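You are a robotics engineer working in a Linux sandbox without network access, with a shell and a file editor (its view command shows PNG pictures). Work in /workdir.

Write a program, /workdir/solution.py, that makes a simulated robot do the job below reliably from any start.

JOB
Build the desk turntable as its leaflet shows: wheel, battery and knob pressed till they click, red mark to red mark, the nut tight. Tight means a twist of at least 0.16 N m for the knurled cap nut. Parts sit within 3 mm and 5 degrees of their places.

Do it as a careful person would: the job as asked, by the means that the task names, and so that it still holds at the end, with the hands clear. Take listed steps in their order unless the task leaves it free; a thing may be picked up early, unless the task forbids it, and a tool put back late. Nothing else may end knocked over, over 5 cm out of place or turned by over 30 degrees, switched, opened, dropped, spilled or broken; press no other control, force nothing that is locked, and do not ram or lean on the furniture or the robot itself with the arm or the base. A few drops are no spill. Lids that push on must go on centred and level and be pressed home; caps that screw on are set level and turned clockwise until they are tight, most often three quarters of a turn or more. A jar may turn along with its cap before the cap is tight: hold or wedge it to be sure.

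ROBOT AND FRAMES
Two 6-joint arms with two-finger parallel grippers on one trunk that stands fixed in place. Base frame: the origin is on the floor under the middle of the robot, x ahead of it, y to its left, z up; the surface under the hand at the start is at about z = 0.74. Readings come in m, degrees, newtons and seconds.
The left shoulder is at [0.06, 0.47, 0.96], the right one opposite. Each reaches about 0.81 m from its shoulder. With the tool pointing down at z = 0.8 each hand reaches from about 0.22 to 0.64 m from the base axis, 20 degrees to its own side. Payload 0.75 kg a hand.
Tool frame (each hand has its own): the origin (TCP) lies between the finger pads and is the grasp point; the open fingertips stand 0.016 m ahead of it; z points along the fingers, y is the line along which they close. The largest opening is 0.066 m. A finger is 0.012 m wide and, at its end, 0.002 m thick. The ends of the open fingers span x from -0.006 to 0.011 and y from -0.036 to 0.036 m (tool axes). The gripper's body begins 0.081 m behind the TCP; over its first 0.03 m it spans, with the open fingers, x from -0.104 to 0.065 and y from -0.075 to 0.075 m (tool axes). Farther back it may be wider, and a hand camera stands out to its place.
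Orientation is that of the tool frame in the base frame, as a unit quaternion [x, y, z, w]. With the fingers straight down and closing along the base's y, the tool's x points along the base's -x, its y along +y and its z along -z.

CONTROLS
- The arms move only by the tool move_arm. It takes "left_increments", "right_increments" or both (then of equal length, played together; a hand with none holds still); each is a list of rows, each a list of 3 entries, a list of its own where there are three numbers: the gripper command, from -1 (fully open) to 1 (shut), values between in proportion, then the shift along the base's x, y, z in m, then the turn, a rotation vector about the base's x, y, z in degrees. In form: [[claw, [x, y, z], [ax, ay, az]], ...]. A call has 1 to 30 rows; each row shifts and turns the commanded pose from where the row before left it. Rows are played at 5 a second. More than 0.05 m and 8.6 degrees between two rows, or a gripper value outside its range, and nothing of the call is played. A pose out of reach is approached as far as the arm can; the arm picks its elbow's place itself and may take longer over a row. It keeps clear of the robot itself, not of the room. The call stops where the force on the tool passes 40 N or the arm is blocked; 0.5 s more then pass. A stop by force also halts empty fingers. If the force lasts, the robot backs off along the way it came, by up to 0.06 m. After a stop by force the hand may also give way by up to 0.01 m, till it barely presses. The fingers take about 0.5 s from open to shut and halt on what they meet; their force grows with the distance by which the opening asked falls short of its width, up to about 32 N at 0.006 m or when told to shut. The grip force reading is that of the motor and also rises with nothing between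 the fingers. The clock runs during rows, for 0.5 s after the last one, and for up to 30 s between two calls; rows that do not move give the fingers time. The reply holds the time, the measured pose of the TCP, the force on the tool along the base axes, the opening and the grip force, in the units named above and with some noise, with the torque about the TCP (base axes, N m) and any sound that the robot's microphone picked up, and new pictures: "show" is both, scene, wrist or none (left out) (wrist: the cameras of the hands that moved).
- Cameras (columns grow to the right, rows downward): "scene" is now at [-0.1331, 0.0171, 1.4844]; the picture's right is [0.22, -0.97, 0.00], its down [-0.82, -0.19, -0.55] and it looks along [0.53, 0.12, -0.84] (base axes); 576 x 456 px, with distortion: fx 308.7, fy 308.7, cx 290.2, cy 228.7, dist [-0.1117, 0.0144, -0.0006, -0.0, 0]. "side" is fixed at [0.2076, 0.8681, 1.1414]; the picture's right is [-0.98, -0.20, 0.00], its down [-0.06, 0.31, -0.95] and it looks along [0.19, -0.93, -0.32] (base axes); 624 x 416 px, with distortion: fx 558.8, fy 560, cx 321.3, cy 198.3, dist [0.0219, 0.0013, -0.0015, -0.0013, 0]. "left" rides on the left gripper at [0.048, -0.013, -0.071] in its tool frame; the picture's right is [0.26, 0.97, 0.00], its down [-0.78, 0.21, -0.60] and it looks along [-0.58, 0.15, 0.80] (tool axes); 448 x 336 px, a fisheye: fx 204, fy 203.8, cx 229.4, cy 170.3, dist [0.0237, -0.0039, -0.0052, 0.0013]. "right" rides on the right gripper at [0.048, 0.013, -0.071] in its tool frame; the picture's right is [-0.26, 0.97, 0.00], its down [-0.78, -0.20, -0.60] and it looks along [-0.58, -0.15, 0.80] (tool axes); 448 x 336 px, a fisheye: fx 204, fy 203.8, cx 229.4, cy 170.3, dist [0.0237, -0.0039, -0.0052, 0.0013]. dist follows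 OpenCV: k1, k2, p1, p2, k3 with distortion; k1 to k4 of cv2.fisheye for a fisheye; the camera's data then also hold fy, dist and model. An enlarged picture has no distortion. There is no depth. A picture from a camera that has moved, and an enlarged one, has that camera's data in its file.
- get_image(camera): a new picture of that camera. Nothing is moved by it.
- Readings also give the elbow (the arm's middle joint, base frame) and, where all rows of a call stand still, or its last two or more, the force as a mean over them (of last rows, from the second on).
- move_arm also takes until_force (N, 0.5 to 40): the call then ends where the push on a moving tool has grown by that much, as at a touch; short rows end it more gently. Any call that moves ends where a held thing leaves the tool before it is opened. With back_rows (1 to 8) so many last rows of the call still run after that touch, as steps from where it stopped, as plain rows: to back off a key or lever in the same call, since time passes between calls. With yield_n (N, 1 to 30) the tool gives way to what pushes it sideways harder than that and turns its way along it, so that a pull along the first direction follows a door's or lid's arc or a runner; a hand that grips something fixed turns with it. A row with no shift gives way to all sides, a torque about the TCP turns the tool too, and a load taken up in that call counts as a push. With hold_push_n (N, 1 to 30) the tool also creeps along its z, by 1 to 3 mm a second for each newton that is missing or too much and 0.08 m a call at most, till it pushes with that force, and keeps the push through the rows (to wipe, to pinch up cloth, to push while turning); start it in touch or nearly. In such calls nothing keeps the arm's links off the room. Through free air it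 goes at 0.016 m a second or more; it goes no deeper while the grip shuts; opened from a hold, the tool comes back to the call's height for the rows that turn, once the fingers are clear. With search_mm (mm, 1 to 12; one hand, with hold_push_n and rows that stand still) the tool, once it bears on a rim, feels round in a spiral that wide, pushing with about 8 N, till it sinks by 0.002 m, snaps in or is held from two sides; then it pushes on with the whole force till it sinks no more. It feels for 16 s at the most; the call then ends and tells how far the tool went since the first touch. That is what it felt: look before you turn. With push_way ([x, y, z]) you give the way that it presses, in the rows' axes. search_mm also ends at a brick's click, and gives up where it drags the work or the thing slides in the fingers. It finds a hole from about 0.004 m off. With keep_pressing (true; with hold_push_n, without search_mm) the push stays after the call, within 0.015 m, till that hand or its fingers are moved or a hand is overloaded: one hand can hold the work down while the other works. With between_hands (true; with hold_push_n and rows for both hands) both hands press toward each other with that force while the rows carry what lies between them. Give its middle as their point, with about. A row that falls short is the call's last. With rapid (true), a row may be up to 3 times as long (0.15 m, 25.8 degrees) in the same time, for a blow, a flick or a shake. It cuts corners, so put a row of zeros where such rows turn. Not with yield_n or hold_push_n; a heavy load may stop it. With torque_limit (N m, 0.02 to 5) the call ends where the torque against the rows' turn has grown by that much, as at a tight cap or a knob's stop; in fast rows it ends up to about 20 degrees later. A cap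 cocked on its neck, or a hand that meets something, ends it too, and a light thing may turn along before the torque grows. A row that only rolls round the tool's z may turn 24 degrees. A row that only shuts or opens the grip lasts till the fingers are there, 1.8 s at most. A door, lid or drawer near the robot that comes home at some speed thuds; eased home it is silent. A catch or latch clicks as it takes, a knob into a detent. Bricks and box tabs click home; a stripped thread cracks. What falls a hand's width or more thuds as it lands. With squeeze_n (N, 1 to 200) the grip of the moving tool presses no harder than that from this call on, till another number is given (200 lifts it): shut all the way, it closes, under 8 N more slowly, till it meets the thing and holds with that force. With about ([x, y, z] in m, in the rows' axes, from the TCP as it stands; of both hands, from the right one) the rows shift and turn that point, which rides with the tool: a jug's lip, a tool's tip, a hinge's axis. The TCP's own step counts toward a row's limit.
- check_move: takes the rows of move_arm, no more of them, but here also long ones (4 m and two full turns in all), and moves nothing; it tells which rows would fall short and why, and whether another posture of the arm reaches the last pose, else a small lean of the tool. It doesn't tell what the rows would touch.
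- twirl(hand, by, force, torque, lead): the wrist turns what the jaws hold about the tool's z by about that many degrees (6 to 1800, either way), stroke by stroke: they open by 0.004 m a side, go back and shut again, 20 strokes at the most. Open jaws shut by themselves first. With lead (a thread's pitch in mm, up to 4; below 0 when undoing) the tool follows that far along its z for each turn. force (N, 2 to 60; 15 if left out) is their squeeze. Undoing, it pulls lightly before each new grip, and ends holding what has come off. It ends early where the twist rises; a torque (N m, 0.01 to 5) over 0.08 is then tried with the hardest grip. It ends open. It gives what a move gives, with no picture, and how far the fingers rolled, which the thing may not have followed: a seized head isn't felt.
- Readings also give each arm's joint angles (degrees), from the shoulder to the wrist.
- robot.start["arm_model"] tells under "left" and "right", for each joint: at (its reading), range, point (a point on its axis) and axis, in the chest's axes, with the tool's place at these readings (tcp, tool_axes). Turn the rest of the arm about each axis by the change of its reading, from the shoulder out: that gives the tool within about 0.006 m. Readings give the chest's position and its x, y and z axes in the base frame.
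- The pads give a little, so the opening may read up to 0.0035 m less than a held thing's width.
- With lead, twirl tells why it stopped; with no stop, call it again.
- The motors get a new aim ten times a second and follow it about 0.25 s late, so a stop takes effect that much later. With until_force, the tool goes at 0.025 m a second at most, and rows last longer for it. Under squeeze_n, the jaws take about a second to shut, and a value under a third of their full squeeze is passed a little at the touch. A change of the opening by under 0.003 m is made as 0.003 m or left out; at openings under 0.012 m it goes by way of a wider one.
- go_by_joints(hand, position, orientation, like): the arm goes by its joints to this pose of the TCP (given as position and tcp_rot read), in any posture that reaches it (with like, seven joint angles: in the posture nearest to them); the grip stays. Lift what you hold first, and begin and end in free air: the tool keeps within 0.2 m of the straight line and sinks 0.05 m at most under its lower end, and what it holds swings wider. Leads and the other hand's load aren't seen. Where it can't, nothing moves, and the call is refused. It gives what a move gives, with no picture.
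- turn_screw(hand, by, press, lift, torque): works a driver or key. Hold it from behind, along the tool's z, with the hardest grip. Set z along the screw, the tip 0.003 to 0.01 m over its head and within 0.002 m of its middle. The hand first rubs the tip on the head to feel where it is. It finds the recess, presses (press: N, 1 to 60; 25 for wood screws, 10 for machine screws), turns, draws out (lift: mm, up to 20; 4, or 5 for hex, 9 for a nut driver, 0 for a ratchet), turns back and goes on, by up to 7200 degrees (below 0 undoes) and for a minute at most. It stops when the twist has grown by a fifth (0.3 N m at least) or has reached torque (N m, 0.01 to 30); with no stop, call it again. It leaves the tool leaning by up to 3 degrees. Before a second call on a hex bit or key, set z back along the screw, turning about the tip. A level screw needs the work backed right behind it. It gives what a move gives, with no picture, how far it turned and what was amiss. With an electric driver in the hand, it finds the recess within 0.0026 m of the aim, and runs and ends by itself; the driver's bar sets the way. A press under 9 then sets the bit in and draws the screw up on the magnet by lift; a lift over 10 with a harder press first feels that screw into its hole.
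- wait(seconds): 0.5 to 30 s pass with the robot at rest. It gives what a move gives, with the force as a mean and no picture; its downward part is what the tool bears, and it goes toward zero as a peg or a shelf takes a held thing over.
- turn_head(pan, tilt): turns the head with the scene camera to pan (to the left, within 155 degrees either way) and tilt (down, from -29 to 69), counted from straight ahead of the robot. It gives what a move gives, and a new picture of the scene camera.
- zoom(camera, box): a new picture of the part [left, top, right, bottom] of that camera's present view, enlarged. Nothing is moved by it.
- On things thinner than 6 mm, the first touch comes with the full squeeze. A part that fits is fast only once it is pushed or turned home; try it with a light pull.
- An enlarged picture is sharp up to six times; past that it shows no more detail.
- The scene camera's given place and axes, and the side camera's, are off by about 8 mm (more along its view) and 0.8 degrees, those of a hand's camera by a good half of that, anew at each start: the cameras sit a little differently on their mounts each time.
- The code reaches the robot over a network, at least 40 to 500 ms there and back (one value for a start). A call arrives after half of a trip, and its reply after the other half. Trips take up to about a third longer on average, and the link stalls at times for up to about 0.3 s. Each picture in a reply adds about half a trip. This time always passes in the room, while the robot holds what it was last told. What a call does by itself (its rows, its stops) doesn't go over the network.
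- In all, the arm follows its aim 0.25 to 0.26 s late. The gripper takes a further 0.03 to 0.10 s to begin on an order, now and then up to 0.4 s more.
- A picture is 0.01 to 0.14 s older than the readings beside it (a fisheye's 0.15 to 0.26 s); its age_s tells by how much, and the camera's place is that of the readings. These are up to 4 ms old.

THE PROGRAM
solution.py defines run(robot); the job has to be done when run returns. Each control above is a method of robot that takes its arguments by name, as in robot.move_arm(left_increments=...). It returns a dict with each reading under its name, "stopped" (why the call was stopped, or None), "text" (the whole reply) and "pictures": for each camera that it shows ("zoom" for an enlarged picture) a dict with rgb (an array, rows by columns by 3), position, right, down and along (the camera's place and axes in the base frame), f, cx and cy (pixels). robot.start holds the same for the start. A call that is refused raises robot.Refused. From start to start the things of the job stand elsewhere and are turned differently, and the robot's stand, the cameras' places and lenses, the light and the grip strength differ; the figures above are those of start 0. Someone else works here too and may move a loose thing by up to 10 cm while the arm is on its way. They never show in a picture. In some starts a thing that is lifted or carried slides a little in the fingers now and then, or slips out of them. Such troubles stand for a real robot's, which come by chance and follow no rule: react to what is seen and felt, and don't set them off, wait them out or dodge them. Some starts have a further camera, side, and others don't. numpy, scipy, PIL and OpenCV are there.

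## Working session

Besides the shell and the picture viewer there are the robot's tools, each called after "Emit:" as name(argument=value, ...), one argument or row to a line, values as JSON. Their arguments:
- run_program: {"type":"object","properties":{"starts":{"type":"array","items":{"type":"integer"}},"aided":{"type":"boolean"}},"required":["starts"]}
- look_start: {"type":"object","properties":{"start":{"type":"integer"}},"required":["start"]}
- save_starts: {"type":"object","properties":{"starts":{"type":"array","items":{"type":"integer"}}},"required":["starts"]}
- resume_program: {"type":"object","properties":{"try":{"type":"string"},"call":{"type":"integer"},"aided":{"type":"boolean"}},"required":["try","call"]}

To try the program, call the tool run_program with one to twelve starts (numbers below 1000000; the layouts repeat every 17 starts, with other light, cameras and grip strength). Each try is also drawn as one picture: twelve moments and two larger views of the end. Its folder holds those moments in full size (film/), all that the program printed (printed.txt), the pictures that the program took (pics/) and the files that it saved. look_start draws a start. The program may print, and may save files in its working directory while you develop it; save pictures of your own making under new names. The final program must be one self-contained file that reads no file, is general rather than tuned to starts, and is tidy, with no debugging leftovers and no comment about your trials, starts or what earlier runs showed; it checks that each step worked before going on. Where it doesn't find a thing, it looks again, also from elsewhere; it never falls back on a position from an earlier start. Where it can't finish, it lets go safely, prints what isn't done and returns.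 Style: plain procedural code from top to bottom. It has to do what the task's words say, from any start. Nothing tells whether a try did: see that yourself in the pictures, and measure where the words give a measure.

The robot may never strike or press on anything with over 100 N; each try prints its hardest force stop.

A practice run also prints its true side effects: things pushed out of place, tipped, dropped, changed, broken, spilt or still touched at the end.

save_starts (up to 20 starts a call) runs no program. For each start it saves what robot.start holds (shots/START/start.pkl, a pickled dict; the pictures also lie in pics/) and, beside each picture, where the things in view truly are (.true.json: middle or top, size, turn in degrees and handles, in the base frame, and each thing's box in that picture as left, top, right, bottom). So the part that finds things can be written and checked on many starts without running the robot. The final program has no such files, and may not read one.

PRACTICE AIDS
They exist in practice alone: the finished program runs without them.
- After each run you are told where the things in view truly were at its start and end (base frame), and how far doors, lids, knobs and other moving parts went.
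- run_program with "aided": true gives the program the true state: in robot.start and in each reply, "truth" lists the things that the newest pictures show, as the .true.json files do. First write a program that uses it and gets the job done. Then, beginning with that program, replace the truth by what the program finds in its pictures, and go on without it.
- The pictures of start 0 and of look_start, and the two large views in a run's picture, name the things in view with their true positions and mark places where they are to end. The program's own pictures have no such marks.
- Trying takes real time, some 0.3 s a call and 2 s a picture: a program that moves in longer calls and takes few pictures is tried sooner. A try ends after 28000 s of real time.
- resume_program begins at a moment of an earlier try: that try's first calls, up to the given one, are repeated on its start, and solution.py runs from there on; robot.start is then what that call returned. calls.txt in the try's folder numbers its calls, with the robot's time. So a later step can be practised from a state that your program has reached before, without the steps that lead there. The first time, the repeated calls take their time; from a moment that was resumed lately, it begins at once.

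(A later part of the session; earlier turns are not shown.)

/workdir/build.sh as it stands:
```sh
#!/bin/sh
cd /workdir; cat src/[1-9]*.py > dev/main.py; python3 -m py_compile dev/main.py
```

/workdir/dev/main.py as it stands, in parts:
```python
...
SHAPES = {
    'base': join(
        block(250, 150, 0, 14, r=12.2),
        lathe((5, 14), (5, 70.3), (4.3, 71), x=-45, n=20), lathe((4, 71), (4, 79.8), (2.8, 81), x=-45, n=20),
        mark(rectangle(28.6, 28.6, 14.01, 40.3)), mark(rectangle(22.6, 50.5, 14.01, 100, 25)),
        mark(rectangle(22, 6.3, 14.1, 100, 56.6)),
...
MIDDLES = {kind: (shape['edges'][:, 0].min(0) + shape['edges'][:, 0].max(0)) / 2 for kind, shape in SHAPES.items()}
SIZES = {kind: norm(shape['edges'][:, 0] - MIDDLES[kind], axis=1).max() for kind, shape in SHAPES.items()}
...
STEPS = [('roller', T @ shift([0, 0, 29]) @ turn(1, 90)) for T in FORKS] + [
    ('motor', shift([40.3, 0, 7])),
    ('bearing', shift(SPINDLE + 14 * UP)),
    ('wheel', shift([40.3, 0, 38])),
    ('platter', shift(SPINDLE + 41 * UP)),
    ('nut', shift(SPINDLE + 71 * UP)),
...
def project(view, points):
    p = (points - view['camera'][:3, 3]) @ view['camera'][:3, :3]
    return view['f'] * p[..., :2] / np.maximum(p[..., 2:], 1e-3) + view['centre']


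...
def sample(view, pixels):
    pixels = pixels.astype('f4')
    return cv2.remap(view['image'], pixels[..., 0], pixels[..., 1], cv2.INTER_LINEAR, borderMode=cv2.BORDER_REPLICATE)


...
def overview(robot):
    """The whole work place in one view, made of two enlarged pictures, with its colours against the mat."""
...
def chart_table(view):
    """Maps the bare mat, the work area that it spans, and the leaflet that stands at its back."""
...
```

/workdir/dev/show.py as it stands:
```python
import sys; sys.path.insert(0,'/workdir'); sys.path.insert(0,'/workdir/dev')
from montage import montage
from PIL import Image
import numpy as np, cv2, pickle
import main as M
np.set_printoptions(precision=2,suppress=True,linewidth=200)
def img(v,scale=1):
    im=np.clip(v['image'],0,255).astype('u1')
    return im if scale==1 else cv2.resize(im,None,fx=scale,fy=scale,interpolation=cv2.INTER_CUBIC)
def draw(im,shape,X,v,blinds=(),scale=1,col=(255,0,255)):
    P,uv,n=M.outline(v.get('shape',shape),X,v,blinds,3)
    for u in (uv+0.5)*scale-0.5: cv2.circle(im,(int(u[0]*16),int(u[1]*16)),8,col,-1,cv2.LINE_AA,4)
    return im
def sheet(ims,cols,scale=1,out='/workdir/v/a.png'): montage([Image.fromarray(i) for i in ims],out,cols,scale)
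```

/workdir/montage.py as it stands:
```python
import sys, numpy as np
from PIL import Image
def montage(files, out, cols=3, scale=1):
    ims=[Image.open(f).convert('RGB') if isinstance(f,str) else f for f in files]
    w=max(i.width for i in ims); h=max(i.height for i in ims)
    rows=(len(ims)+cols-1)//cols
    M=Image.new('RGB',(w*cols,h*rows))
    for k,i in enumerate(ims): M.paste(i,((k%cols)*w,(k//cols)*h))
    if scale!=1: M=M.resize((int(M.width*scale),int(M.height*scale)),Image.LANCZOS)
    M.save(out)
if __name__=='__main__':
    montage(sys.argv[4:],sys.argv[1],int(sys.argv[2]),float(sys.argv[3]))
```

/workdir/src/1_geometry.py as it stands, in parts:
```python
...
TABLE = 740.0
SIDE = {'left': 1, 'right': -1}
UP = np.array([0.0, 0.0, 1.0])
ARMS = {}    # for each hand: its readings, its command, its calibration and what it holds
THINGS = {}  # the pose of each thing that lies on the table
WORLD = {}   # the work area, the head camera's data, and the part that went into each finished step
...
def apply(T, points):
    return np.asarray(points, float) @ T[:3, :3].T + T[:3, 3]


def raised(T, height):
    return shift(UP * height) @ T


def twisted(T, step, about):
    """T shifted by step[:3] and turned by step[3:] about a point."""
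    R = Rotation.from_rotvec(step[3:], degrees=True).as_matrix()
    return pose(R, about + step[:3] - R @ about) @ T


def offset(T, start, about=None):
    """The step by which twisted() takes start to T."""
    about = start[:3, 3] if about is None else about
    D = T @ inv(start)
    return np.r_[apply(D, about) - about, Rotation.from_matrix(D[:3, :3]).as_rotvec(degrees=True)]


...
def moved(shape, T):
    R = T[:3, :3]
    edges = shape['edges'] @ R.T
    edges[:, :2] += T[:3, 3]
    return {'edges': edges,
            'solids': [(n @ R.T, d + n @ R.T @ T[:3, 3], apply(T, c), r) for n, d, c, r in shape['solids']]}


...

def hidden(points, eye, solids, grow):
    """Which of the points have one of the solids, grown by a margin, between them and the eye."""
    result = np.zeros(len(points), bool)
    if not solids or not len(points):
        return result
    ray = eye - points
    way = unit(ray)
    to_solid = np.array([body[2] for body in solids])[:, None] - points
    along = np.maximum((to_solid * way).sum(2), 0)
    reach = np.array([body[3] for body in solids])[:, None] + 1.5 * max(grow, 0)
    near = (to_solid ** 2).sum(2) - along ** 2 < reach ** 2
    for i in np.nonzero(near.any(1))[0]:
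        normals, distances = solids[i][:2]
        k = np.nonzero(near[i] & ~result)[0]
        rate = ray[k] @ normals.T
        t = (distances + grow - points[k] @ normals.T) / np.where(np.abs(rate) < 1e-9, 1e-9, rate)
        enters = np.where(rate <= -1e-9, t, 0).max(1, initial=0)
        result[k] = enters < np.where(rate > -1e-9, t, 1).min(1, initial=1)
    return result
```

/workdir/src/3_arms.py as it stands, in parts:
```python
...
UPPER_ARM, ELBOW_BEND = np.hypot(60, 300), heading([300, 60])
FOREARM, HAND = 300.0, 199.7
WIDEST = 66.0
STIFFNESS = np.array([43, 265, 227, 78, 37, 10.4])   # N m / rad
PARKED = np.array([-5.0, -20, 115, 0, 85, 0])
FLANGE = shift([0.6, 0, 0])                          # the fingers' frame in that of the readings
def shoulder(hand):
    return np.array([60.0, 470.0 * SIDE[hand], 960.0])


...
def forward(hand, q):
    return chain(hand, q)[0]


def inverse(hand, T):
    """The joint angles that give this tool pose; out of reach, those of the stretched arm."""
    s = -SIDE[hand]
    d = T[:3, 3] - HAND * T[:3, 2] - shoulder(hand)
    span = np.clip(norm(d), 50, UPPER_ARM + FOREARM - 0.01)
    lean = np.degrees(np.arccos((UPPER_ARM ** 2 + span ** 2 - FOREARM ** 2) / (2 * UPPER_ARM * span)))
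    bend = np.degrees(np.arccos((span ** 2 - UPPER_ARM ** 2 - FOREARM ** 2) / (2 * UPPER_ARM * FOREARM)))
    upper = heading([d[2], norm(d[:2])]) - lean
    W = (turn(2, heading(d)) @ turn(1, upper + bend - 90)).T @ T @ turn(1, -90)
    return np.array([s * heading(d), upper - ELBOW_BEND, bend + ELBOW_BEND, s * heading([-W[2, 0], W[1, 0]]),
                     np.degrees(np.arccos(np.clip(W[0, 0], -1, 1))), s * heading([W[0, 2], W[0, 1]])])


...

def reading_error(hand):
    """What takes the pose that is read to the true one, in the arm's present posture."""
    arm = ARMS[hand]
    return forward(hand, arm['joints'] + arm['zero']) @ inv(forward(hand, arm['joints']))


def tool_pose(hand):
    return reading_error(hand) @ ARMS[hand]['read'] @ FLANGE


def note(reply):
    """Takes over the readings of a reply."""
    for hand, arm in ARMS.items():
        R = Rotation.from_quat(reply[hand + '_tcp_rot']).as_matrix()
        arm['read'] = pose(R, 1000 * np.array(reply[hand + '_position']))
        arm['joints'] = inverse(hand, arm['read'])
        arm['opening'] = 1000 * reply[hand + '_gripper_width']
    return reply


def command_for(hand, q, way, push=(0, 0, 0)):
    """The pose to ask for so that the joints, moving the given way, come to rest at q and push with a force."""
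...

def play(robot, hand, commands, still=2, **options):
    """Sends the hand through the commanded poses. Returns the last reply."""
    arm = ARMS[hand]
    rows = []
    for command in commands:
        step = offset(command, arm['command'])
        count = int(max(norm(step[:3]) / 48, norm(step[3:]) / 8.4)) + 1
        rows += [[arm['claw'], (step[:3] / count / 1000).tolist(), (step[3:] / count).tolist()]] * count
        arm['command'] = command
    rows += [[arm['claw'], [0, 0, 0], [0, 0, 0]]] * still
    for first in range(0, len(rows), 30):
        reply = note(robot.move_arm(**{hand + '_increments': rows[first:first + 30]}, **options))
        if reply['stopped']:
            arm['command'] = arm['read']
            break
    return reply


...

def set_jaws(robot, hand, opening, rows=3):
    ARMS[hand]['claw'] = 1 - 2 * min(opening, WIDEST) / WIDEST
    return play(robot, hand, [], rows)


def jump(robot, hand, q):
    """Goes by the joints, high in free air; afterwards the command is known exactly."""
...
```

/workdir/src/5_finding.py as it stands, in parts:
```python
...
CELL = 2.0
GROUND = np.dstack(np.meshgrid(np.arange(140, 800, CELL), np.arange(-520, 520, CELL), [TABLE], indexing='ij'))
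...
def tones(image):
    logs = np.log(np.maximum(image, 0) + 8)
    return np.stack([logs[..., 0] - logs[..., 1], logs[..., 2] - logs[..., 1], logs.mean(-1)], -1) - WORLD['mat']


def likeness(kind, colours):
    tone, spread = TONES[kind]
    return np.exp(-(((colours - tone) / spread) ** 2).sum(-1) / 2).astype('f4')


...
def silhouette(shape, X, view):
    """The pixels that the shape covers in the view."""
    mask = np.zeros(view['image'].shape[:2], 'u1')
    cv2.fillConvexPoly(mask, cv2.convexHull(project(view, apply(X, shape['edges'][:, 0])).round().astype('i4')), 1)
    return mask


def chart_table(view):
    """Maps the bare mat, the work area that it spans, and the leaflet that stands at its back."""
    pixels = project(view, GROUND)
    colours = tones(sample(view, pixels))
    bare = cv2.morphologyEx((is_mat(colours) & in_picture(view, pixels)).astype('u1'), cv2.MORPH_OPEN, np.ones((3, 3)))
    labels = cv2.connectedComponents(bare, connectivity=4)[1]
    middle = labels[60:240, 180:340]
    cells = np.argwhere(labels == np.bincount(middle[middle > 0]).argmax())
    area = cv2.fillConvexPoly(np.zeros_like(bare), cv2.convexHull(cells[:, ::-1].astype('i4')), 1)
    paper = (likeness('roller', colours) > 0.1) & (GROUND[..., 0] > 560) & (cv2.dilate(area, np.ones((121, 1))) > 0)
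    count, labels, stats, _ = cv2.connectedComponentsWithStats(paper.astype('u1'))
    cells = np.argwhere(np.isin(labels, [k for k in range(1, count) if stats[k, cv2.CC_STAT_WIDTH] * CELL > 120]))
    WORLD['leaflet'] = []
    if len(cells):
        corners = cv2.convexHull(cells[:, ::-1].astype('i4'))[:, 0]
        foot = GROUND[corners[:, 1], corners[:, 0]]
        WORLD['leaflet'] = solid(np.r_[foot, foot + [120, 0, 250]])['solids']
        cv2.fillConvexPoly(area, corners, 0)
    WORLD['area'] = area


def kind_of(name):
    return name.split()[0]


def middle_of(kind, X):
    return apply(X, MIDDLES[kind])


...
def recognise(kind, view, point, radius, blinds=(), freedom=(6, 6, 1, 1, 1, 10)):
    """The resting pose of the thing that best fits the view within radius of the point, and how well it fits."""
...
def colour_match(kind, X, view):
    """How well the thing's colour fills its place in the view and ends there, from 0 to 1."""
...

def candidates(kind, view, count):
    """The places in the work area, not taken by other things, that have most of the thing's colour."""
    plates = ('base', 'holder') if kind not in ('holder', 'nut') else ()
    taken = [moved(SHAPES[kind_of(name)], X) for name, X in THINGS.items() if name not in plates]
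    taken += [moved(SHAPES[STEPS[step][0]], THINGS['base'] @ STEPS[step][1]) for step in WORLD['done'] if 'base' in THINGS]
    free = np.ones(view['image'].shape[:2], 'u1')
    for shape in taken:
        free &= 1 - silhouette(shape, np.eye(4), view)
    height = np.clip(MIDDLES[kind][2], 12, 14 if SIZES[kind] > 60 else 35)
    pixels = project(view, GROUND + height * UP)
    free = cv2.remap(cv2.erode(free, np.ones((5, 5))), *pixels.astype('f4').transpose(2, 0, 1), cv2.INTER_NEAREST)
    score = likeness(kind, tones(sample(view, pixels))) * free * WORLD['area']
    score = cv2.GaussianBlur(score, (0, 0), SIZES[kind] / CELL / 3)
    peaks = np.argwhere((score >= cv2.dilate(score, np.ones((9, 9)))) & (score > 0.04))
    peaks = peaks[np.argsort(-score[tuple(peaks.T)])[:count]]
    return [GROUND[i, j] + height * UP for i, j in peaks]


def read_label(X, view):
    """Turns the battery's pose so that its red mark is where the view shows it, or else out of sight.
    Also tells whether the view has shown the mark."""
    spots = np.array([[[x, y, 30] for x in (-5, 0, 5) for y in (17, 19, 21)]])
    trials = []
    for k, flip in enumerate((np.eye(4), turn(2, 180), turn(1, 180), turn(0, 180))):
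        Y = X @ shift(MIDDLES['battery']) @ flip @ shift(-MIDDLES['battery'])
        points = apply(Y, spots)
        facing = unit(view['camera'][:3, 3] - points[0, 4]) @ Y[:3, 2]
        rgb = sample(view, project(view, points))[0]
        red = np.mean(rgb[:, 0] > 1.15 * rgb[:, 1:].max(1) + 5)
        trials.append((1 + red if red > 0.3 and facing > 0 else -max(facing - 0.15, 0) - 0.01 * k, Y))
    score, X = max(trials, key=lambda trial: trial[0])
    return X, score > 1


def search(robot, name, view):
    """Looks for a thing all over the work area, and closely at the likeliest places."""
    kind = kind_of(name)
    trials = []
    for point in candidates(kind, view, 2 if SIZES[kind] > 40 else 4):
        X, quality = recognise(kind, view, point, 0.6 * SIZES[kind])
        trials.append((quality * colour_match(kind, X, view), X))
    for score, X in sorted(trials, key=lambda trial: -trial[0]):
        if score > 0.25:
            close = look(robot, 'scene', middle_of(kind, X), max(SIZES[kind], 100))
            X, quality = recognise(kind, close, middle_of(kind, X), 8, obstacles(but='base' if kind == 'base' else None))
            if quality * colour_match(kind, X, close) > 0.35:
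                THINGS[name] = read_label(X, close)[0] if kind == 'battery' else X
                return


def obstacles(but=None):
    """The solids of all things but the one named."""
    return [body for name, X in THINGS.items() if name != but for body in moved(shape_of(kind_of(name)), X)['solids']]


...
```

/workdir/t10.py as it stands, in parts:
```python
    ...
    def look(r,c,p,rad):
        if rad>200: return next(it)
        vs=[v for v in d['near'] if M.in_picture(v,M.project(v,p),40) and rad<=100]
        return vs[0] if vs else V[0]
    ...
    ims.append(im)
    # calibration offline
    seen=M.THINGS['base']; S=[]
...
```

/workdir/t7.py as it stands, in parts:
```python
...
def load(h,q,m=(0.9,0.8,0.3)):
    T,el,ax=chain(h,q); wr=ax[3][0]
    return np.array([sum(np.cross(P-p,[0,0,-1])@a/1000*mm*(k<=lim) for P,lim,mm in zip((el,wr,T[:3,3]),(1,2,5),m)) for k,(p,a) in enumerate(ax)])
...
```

View /workdir/runs/008_start3/film.png

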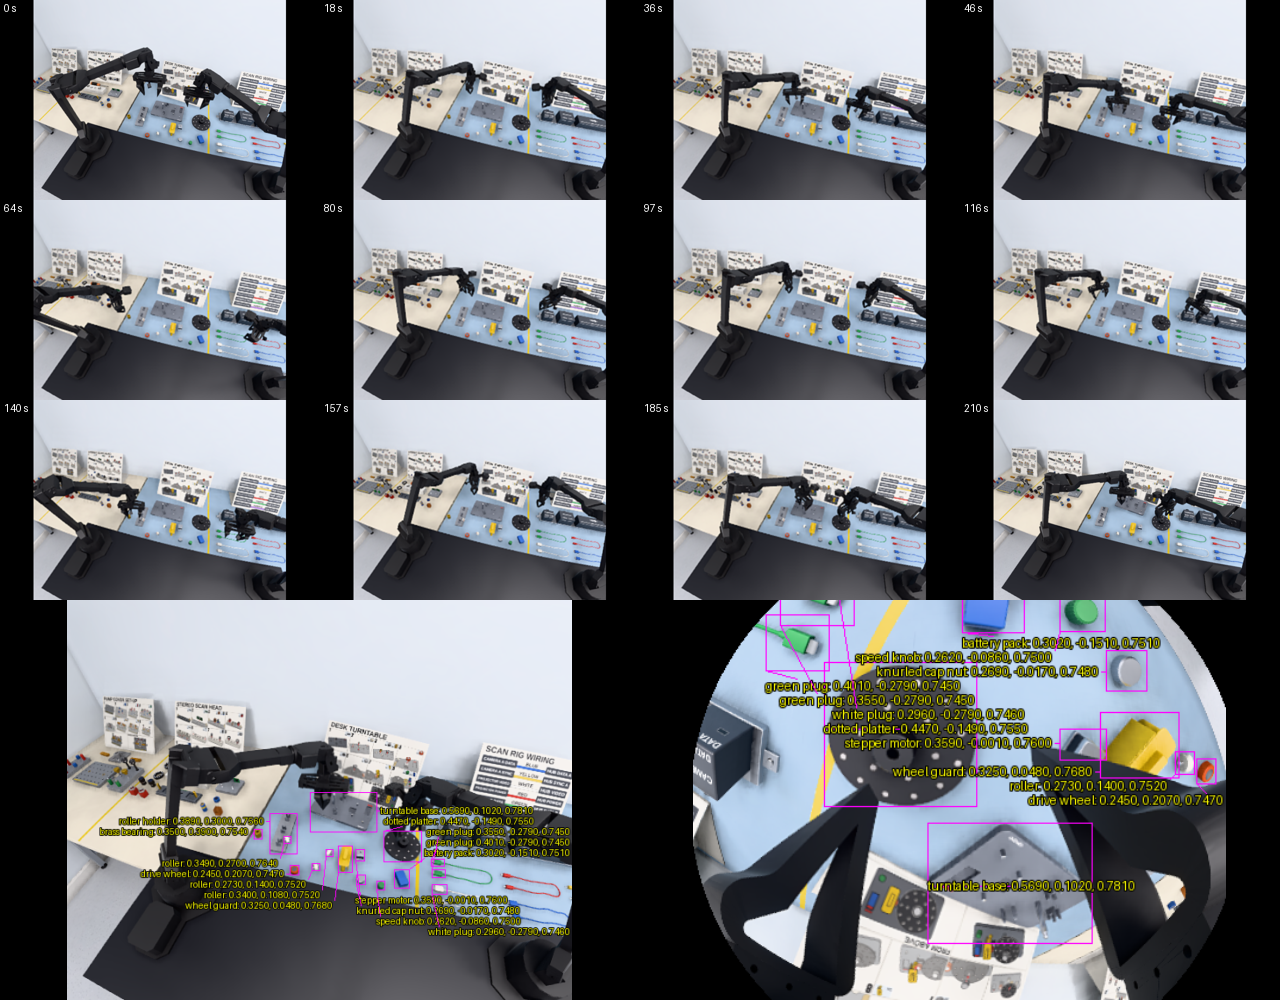

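```bash
cd /workdir && python3 - <<'E'
import re
p='src/3_arms.py'; s=open(p).read()
old=s[s.index('def inverse(hand, T):'):s.index('def reading_error(hand):')]
new='''def inverse(hand, T, longest=UPPER_ARM + FOREARM - 0.01):
    """The joint angles that give a tool pose, or a stack of poses; out of reach, those of the stretched arm."""
    s = -SIDE[hand]
    x, y, z = (T[..., :3, 3] - HAND * T[..., :3, 2] - shoulder(hand)).T
    span = np.clip(np.sqrt(x * x + y * y + z * z), 50, longest)
    lean = np.arccos((UPPER_ARM ** 2 + span ** 2 - FOREARM ** 2) / (2 * UPPER_ARM * span))
    bend = np.arccos((span ** 2 - UPPER_ARM ** 2 - FOREARM ** 2) / (2 * UPPER_ARM * FOREARM))
    waist, upper = np.arctan2(y, x), np.arctan2(np.hypot(x, y), z) - lean
    forearm = Rotation.from_euler('ZY', np.stack([waist, upper + bend - np.pi / 2], -1))
    W = (forearm.inv().as_matrix() @ T[..., :3, :3]).T
    q = [s * waist, upper, bend, s * np.arctan2(W[2, 1], -W[2, 2]), np.arccos(np.clip(W[2, 0], -1, 1)),
         s * np.arctan2(W[1, 0], -W[0, 0])]
    return np.degrees(q).T + [0, -ELBOW_BEND, ELBOW_BEND, 0, 0, 0]


def joints_for(hand, T):
    """The joint readings at which the fingers truly have the pose T."""
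    return inverse(hand, T @ inv(FLANGE), 600) - ARMS[hand]['zero']


'''
s=s.replace(old,new)
old=s[s.index('def play(robot'):s.index('def set_jaws(')]
new='''def play(robot, hand, commands, still=2):
    """Sends the hand through the commanded poses. Tells whether it was not stopped on the way."""
    arm = ARMS[hand]
    rows = []
    for command in commands:
        step = offset(command, arm['command'])
        count = int(max(norm(step[:3]) / 48, norm(step[3:]) / 8.4)) + 1
        rows += [[arm['claw'], (step[:3] / count / 1000).tolist(), (step[3:] / count).tolist()]] * count
        arm['command'] = command
    rows += [[arm['claw'], [0, 0, 0], [0, 0, 0]]] * still
    for first in range(0, len(rows), 30):
        if note(robot.move_arm(**{hand + '_increments': rows[first:first + 30]}))['stopped']:
            arm['command'] = arm['read']
            return False
    return True


def line(hand, start, end, pace):
    """The joint readings along a straight line, pace mm apart."""
    step = offset(end, start)
    count = int(max(norm(step[:3]) / pace, norm(step[3:]) / 6)) + 1
    return [joints_for(hand, twisted(start, step * k / count, start[:3, 3])) for k in range(1, count + 1)]


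def follow(robot, hand, path, push=(0, 0, 0), still=2):
    """Moves the joints along a path, first taking up their friction."""
    path = np.array([ARMS[hand]['joints'], *path])
    ahead = np.arange(len(path))
    ways = np.clip((path[np.minimum(ahead + 2, len(path) - 1)] - path[np.maximum(ahead - 2, 0)]) / 0.15, -1, 1)
    return play(robot, hand, [command_for(hand, q, way, push) for q, way in zip(path, ways)], still)


def glide(robot, hand, target, pace=12, push=(0, 0, 0), still=2):
    return follow(robot, hand, line(hand, tool_pose(hand), target, pace), push, still)


def settle(robot, hand, target, within=0.7, tries=4):
    """Brings the fingers to the target through free air, learning what the arm lacks of its command."""
    arm = ARMS[hand]
    for _ in range(tries):
        error = offset(tool_pose(hand), target)
        if norm(error[:2]) < within and abs(error[2]) < 1.5 * within and norm(error[3:]) < 1.5:
            return
        glide(robot, hand, target)
        arm['trim'] = np.clip(arm['trim'] + 0.5 * (joints_for(hand, target) - arm['joints']), -2, 2)


def aloft(T):
    return raised(T, max(TABLE + CRUISE - T[2, 3], 0))


def travel(robot, hand, target):
    """Goes straight up, over everything on the table, and straight down to the target."""
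    here = tool_pose(hand)
    start, end = joints_for(hand, aloft(here)), joints_for(hand, aloft(target))
    count = int(np.max(np.abs(end - start) / [4, 5, 6, 7, 7, 7])) + 2
    over = [joints_for(hand, aloft(forward(hand, q + ARMS[hand]['zero']) @ FLANGE)) for q in np.linspace(start, end, count)]
    return follow(robot, hand, line(hand, here, aloft(here), 30) + over + line(hand, aloft(target), target, 25), still=3)


'''
s=s.replace(old,new)
s=s.replace('''WIDEST = 66.0
''','''WIDEST = 66.0
CRUISE = 165.0                                       # the height over the table at which the hands travel
''')
s=s.rstrip('\n')+'''


def park(robot, hand):
    """Takes the empty hand out of the head camera's way."""
    if np.abs(ARMS[hand]['joints'] - PARKED).max() > 5:
        glide(robot, hand, aloft(tool_pose(hand)), pace=25, still=0)
        jump(robot, hand, PARKED)


'''
s=s.replace('''def note(reply):
    """Takes over the readings of a reply."""
''','''def note(reply):
    """Takes over the readings of a reply, and counts the clicks heard."""
    WORLD['clicks'] += 'click' in reply['text']
''')
open(p,'w').write(s)

p='src/1_geometry.py'; s=open(p).read()
s=s.replace('''def hidden(points, eye, solids, grow):''','''def inside(points, solids, grow):
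    """Which of the points lie in one of the solids, grown by a margin."""
    result = np.zeros(len(points), bool)
    for normals, distances, _, _ in solids:
        result |= (points @ normals.T < distances + grow).all(1)
    return result


def hidden(points, eye, solids, grow):''')
open(p,'w').write(s)

p='src/5_finding.py'; s=open(p).read()
s=s.replace('''    count, labels, stats, _ = cv2.connectedComponentsWithStats(paper.astype('u1'))''','''    paper = cv2.morphologyEx(paper.astype('u1'), cv2.MORPH_CLOSE, np.ones((1, 5)))
    count, labels, stats, _ = cv2.connectedComponentsWithStats(paper)''')
old=s[s.index('def candidates('):s.index('def read_label(')]
new='''def candidates(kind, view, plates):
    """The places in the work area that have most of the thing's colour, other things left out but for the plates named."""
    taken = [moved(SHAPES[kind_of(name)], X) for name, X in THINGS.items() if name not in plates]
    taken += [moved(SHAPES[STEPS[step][0]], THINGS['base'] @ STEPS[step][1]) for step in WORLD['done'] if 'base' in THINGS]
    free = np.ones(view['image'].shape[:2], 'u1')
    for shape in taken:
        free &= 1 - silhouette(shape, np.eye(4), view)
    height = np.clip(MIDDLES[kind][2], 12, 14 if SIZES[kind] > 60 else 35)
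    pixels = project(view, GROUND + height * UP)
    free = cv2.remap(cv2.erode(free, np.ones((5, 5))), *pixels.astype('f4').transpose(2, 0, 1), cv2.INTER_NEAREST)
    score = likeness(kind, tones(sample(view, pixels))) * free * WORLD['area']
    score = cv2.GaussianBlur(score, (0, 0), SIZES[kind] / CELL / 3)
    peaks = np.argwhere((score >= cv2.dilate(score, np.ones((9, 9)))) & (score > 0.04))
    peaks = peaks[np.argsort(-score[tuple(peaks.T)])[:2 if SIZES[kind] > 40 else 6]]
    return [GROUND[i, j] + height * UP for i, j in peaks]


'''
s=s.replace(old,new)
old=s[s.index('def search(robot'):s.index('def obstacles(')]
new='''def plausible(kind, X):
    """Whether the thing could lie there without taking the room of another."""
    others = obstacles()
    deep = inside(apply(X, SHAPES[kind]['edges'][:, 0]), others, -4).mean() > 0.1
    return not deep and not inside(np.array([body[2] for body in others]).reshape(-1, 3), moved(SHAPES[kind], X)['solids'], -4).any()


def search(robot, name, view):
    """Looks for a thing on the mat and then on the plates, and closely at the likeliest places."""
    kind = kind_of(name)
    for plates in ((), ('base', 'holder')):
        trials = []
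        for point in candidates(kind, view, plates):
            X, quality = recognise(kind, view, point, 0.6 * SIZES[kind])
            trials.append((quality * colour_match(kind, X, view), X))
        for score, X in sorted(trials, key=lambda trial: -trial[0]):
            if score > 0.25 and plausible(kind, X):
                close = look(robot, 'scene', middle_of(kind, X), max(SIZES[kind], 100))
                X, quality = recognise(kind, close, middle_of(kind, X), 8, obstacles())
                if quality * colour_match(kind, X, close) > 0.35 and plausible(kind, X):
                    THINGS[name] = read_label(X, close)[0] if kind == 'battery' else X
                    return


'''
s=s.replace(old,new)
open(p,'w').write(s)
E
./build.sh && python3 - <<'E'
import sys; sys.path.insert(0,'/workdir/dev')
from show import *
rng=np.random.default_rng(0)
for h in M.SIDE:
    Q=np.c_[rng.uniform(-60,60,5),rng.uniform(0,50,5),rng.uniform(40,100,5),rng.uniform(-80,80,5),rng.uniform(20,100,5),rng.uniform(-160,160,5)]
    T=np.array([M.forward(h,q) for q in Q]); print(np.abs(M.inverse(h,T)-Q).max(), np.abs(M.inverse(h,T[0])-Q[0]).max())
E
sed -i 's/^    # calibration offline/    continue/' t10.py; python3 t10.py
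```

```text
6.394884621840902e-14 3.552713678800501e-14
1.1368683772161603e-13 2.842170943040401e-14
18 5.0 missing [] not still []
20 5.5 missing [] not still []
22 4.9 missing [] not still []
30 4.8 missing [] not still []
```

View /workdir/v/a.png

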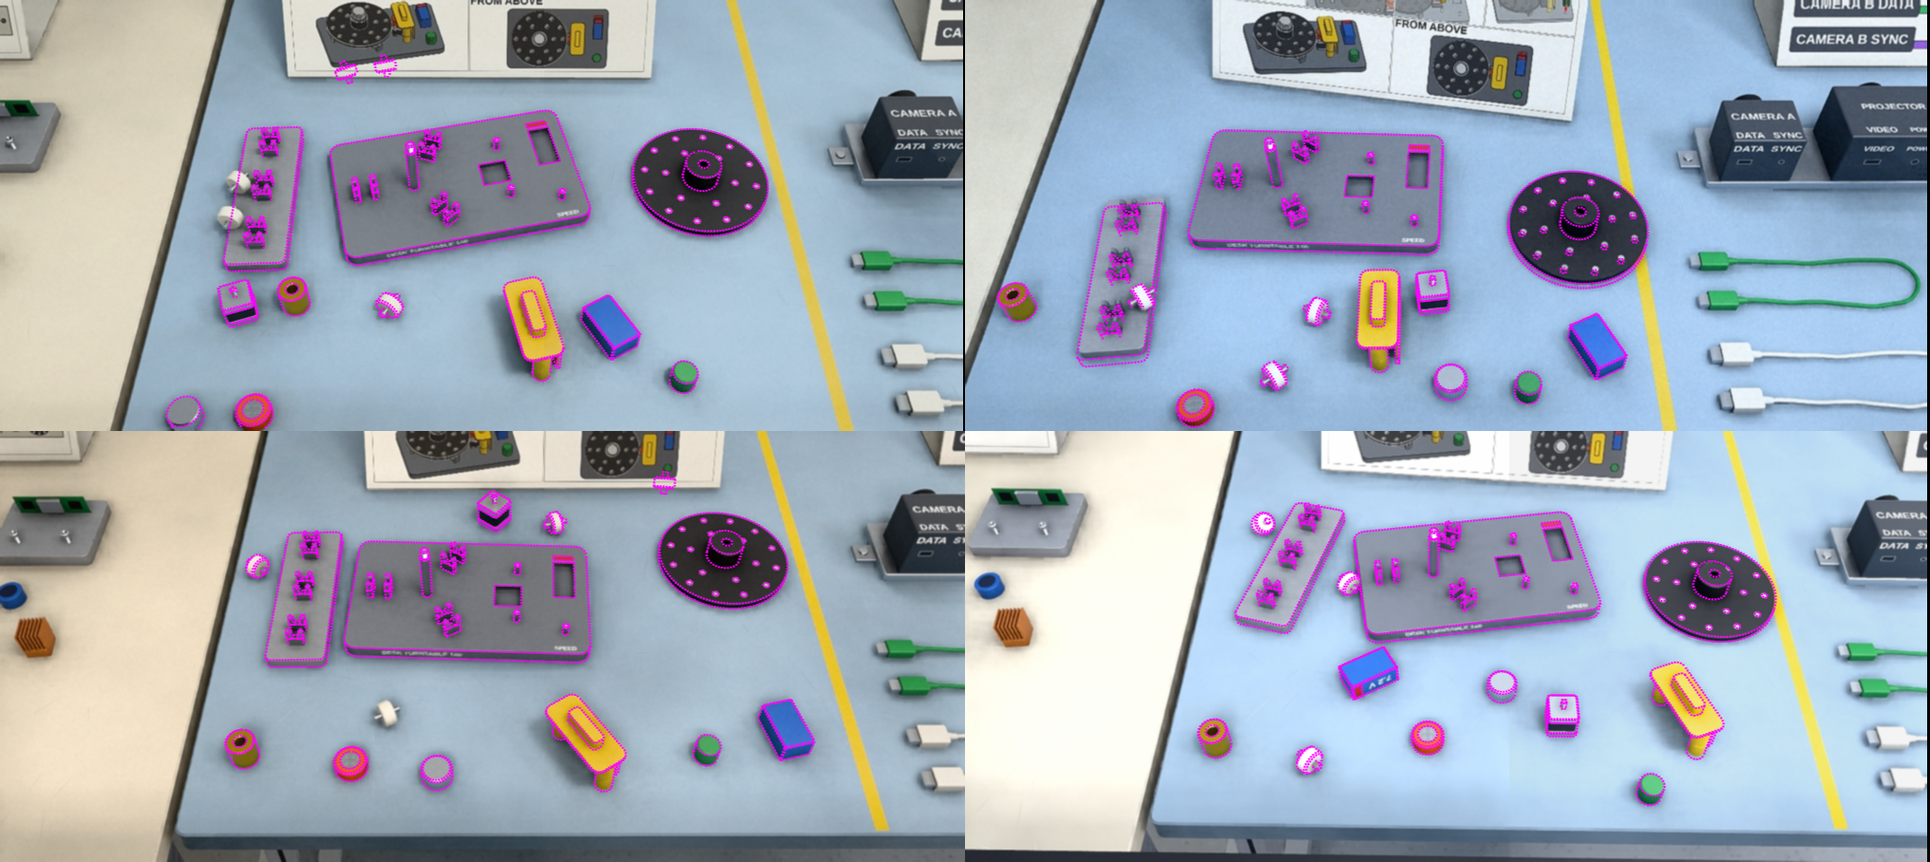

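```bash
cd /workdir && cat > t11.py <<'E'
import sys,time; sys.path.insert(0,'/workdir/dev')
from show import *
ims=[]
for s in (18,20,22,30):
    d=pickle.load(open(f'/workdir/runs/009_start{s}/data.pkl','rb')); W=M.WORLD; W.clear(); W['done']={}; M.THINGS.clear()
    it=iter(d['wide']); M.look=lambda *a: next(it)
    v=M.overview(None); M.chart_table(v)
    im=np.clip(M.sample(v,M.project(v,M.GROUND)),0,255).astype('u1')
    c=M.tones(im.astype('f4')); 
    im2=im.copy(); im2[W['area']==0]//=2; im2[(M.likeness('roller',c)>0.1)&(M.GROUND[...,0]>560)]=(255,0,0)
    ims.append(im2[::-1,::-1].copy()); print(W['mat'],len(W['leaflet']))
sheet(ims,2,1.5)
E
python3 t11.py
```

```text
[-0.14  0.09  5.25] 1
[-0.19  0.16  5.3 ] 1
[-0.11  0.07  5.22] 1
[-0.15  0.13  5.4 ] 1
```

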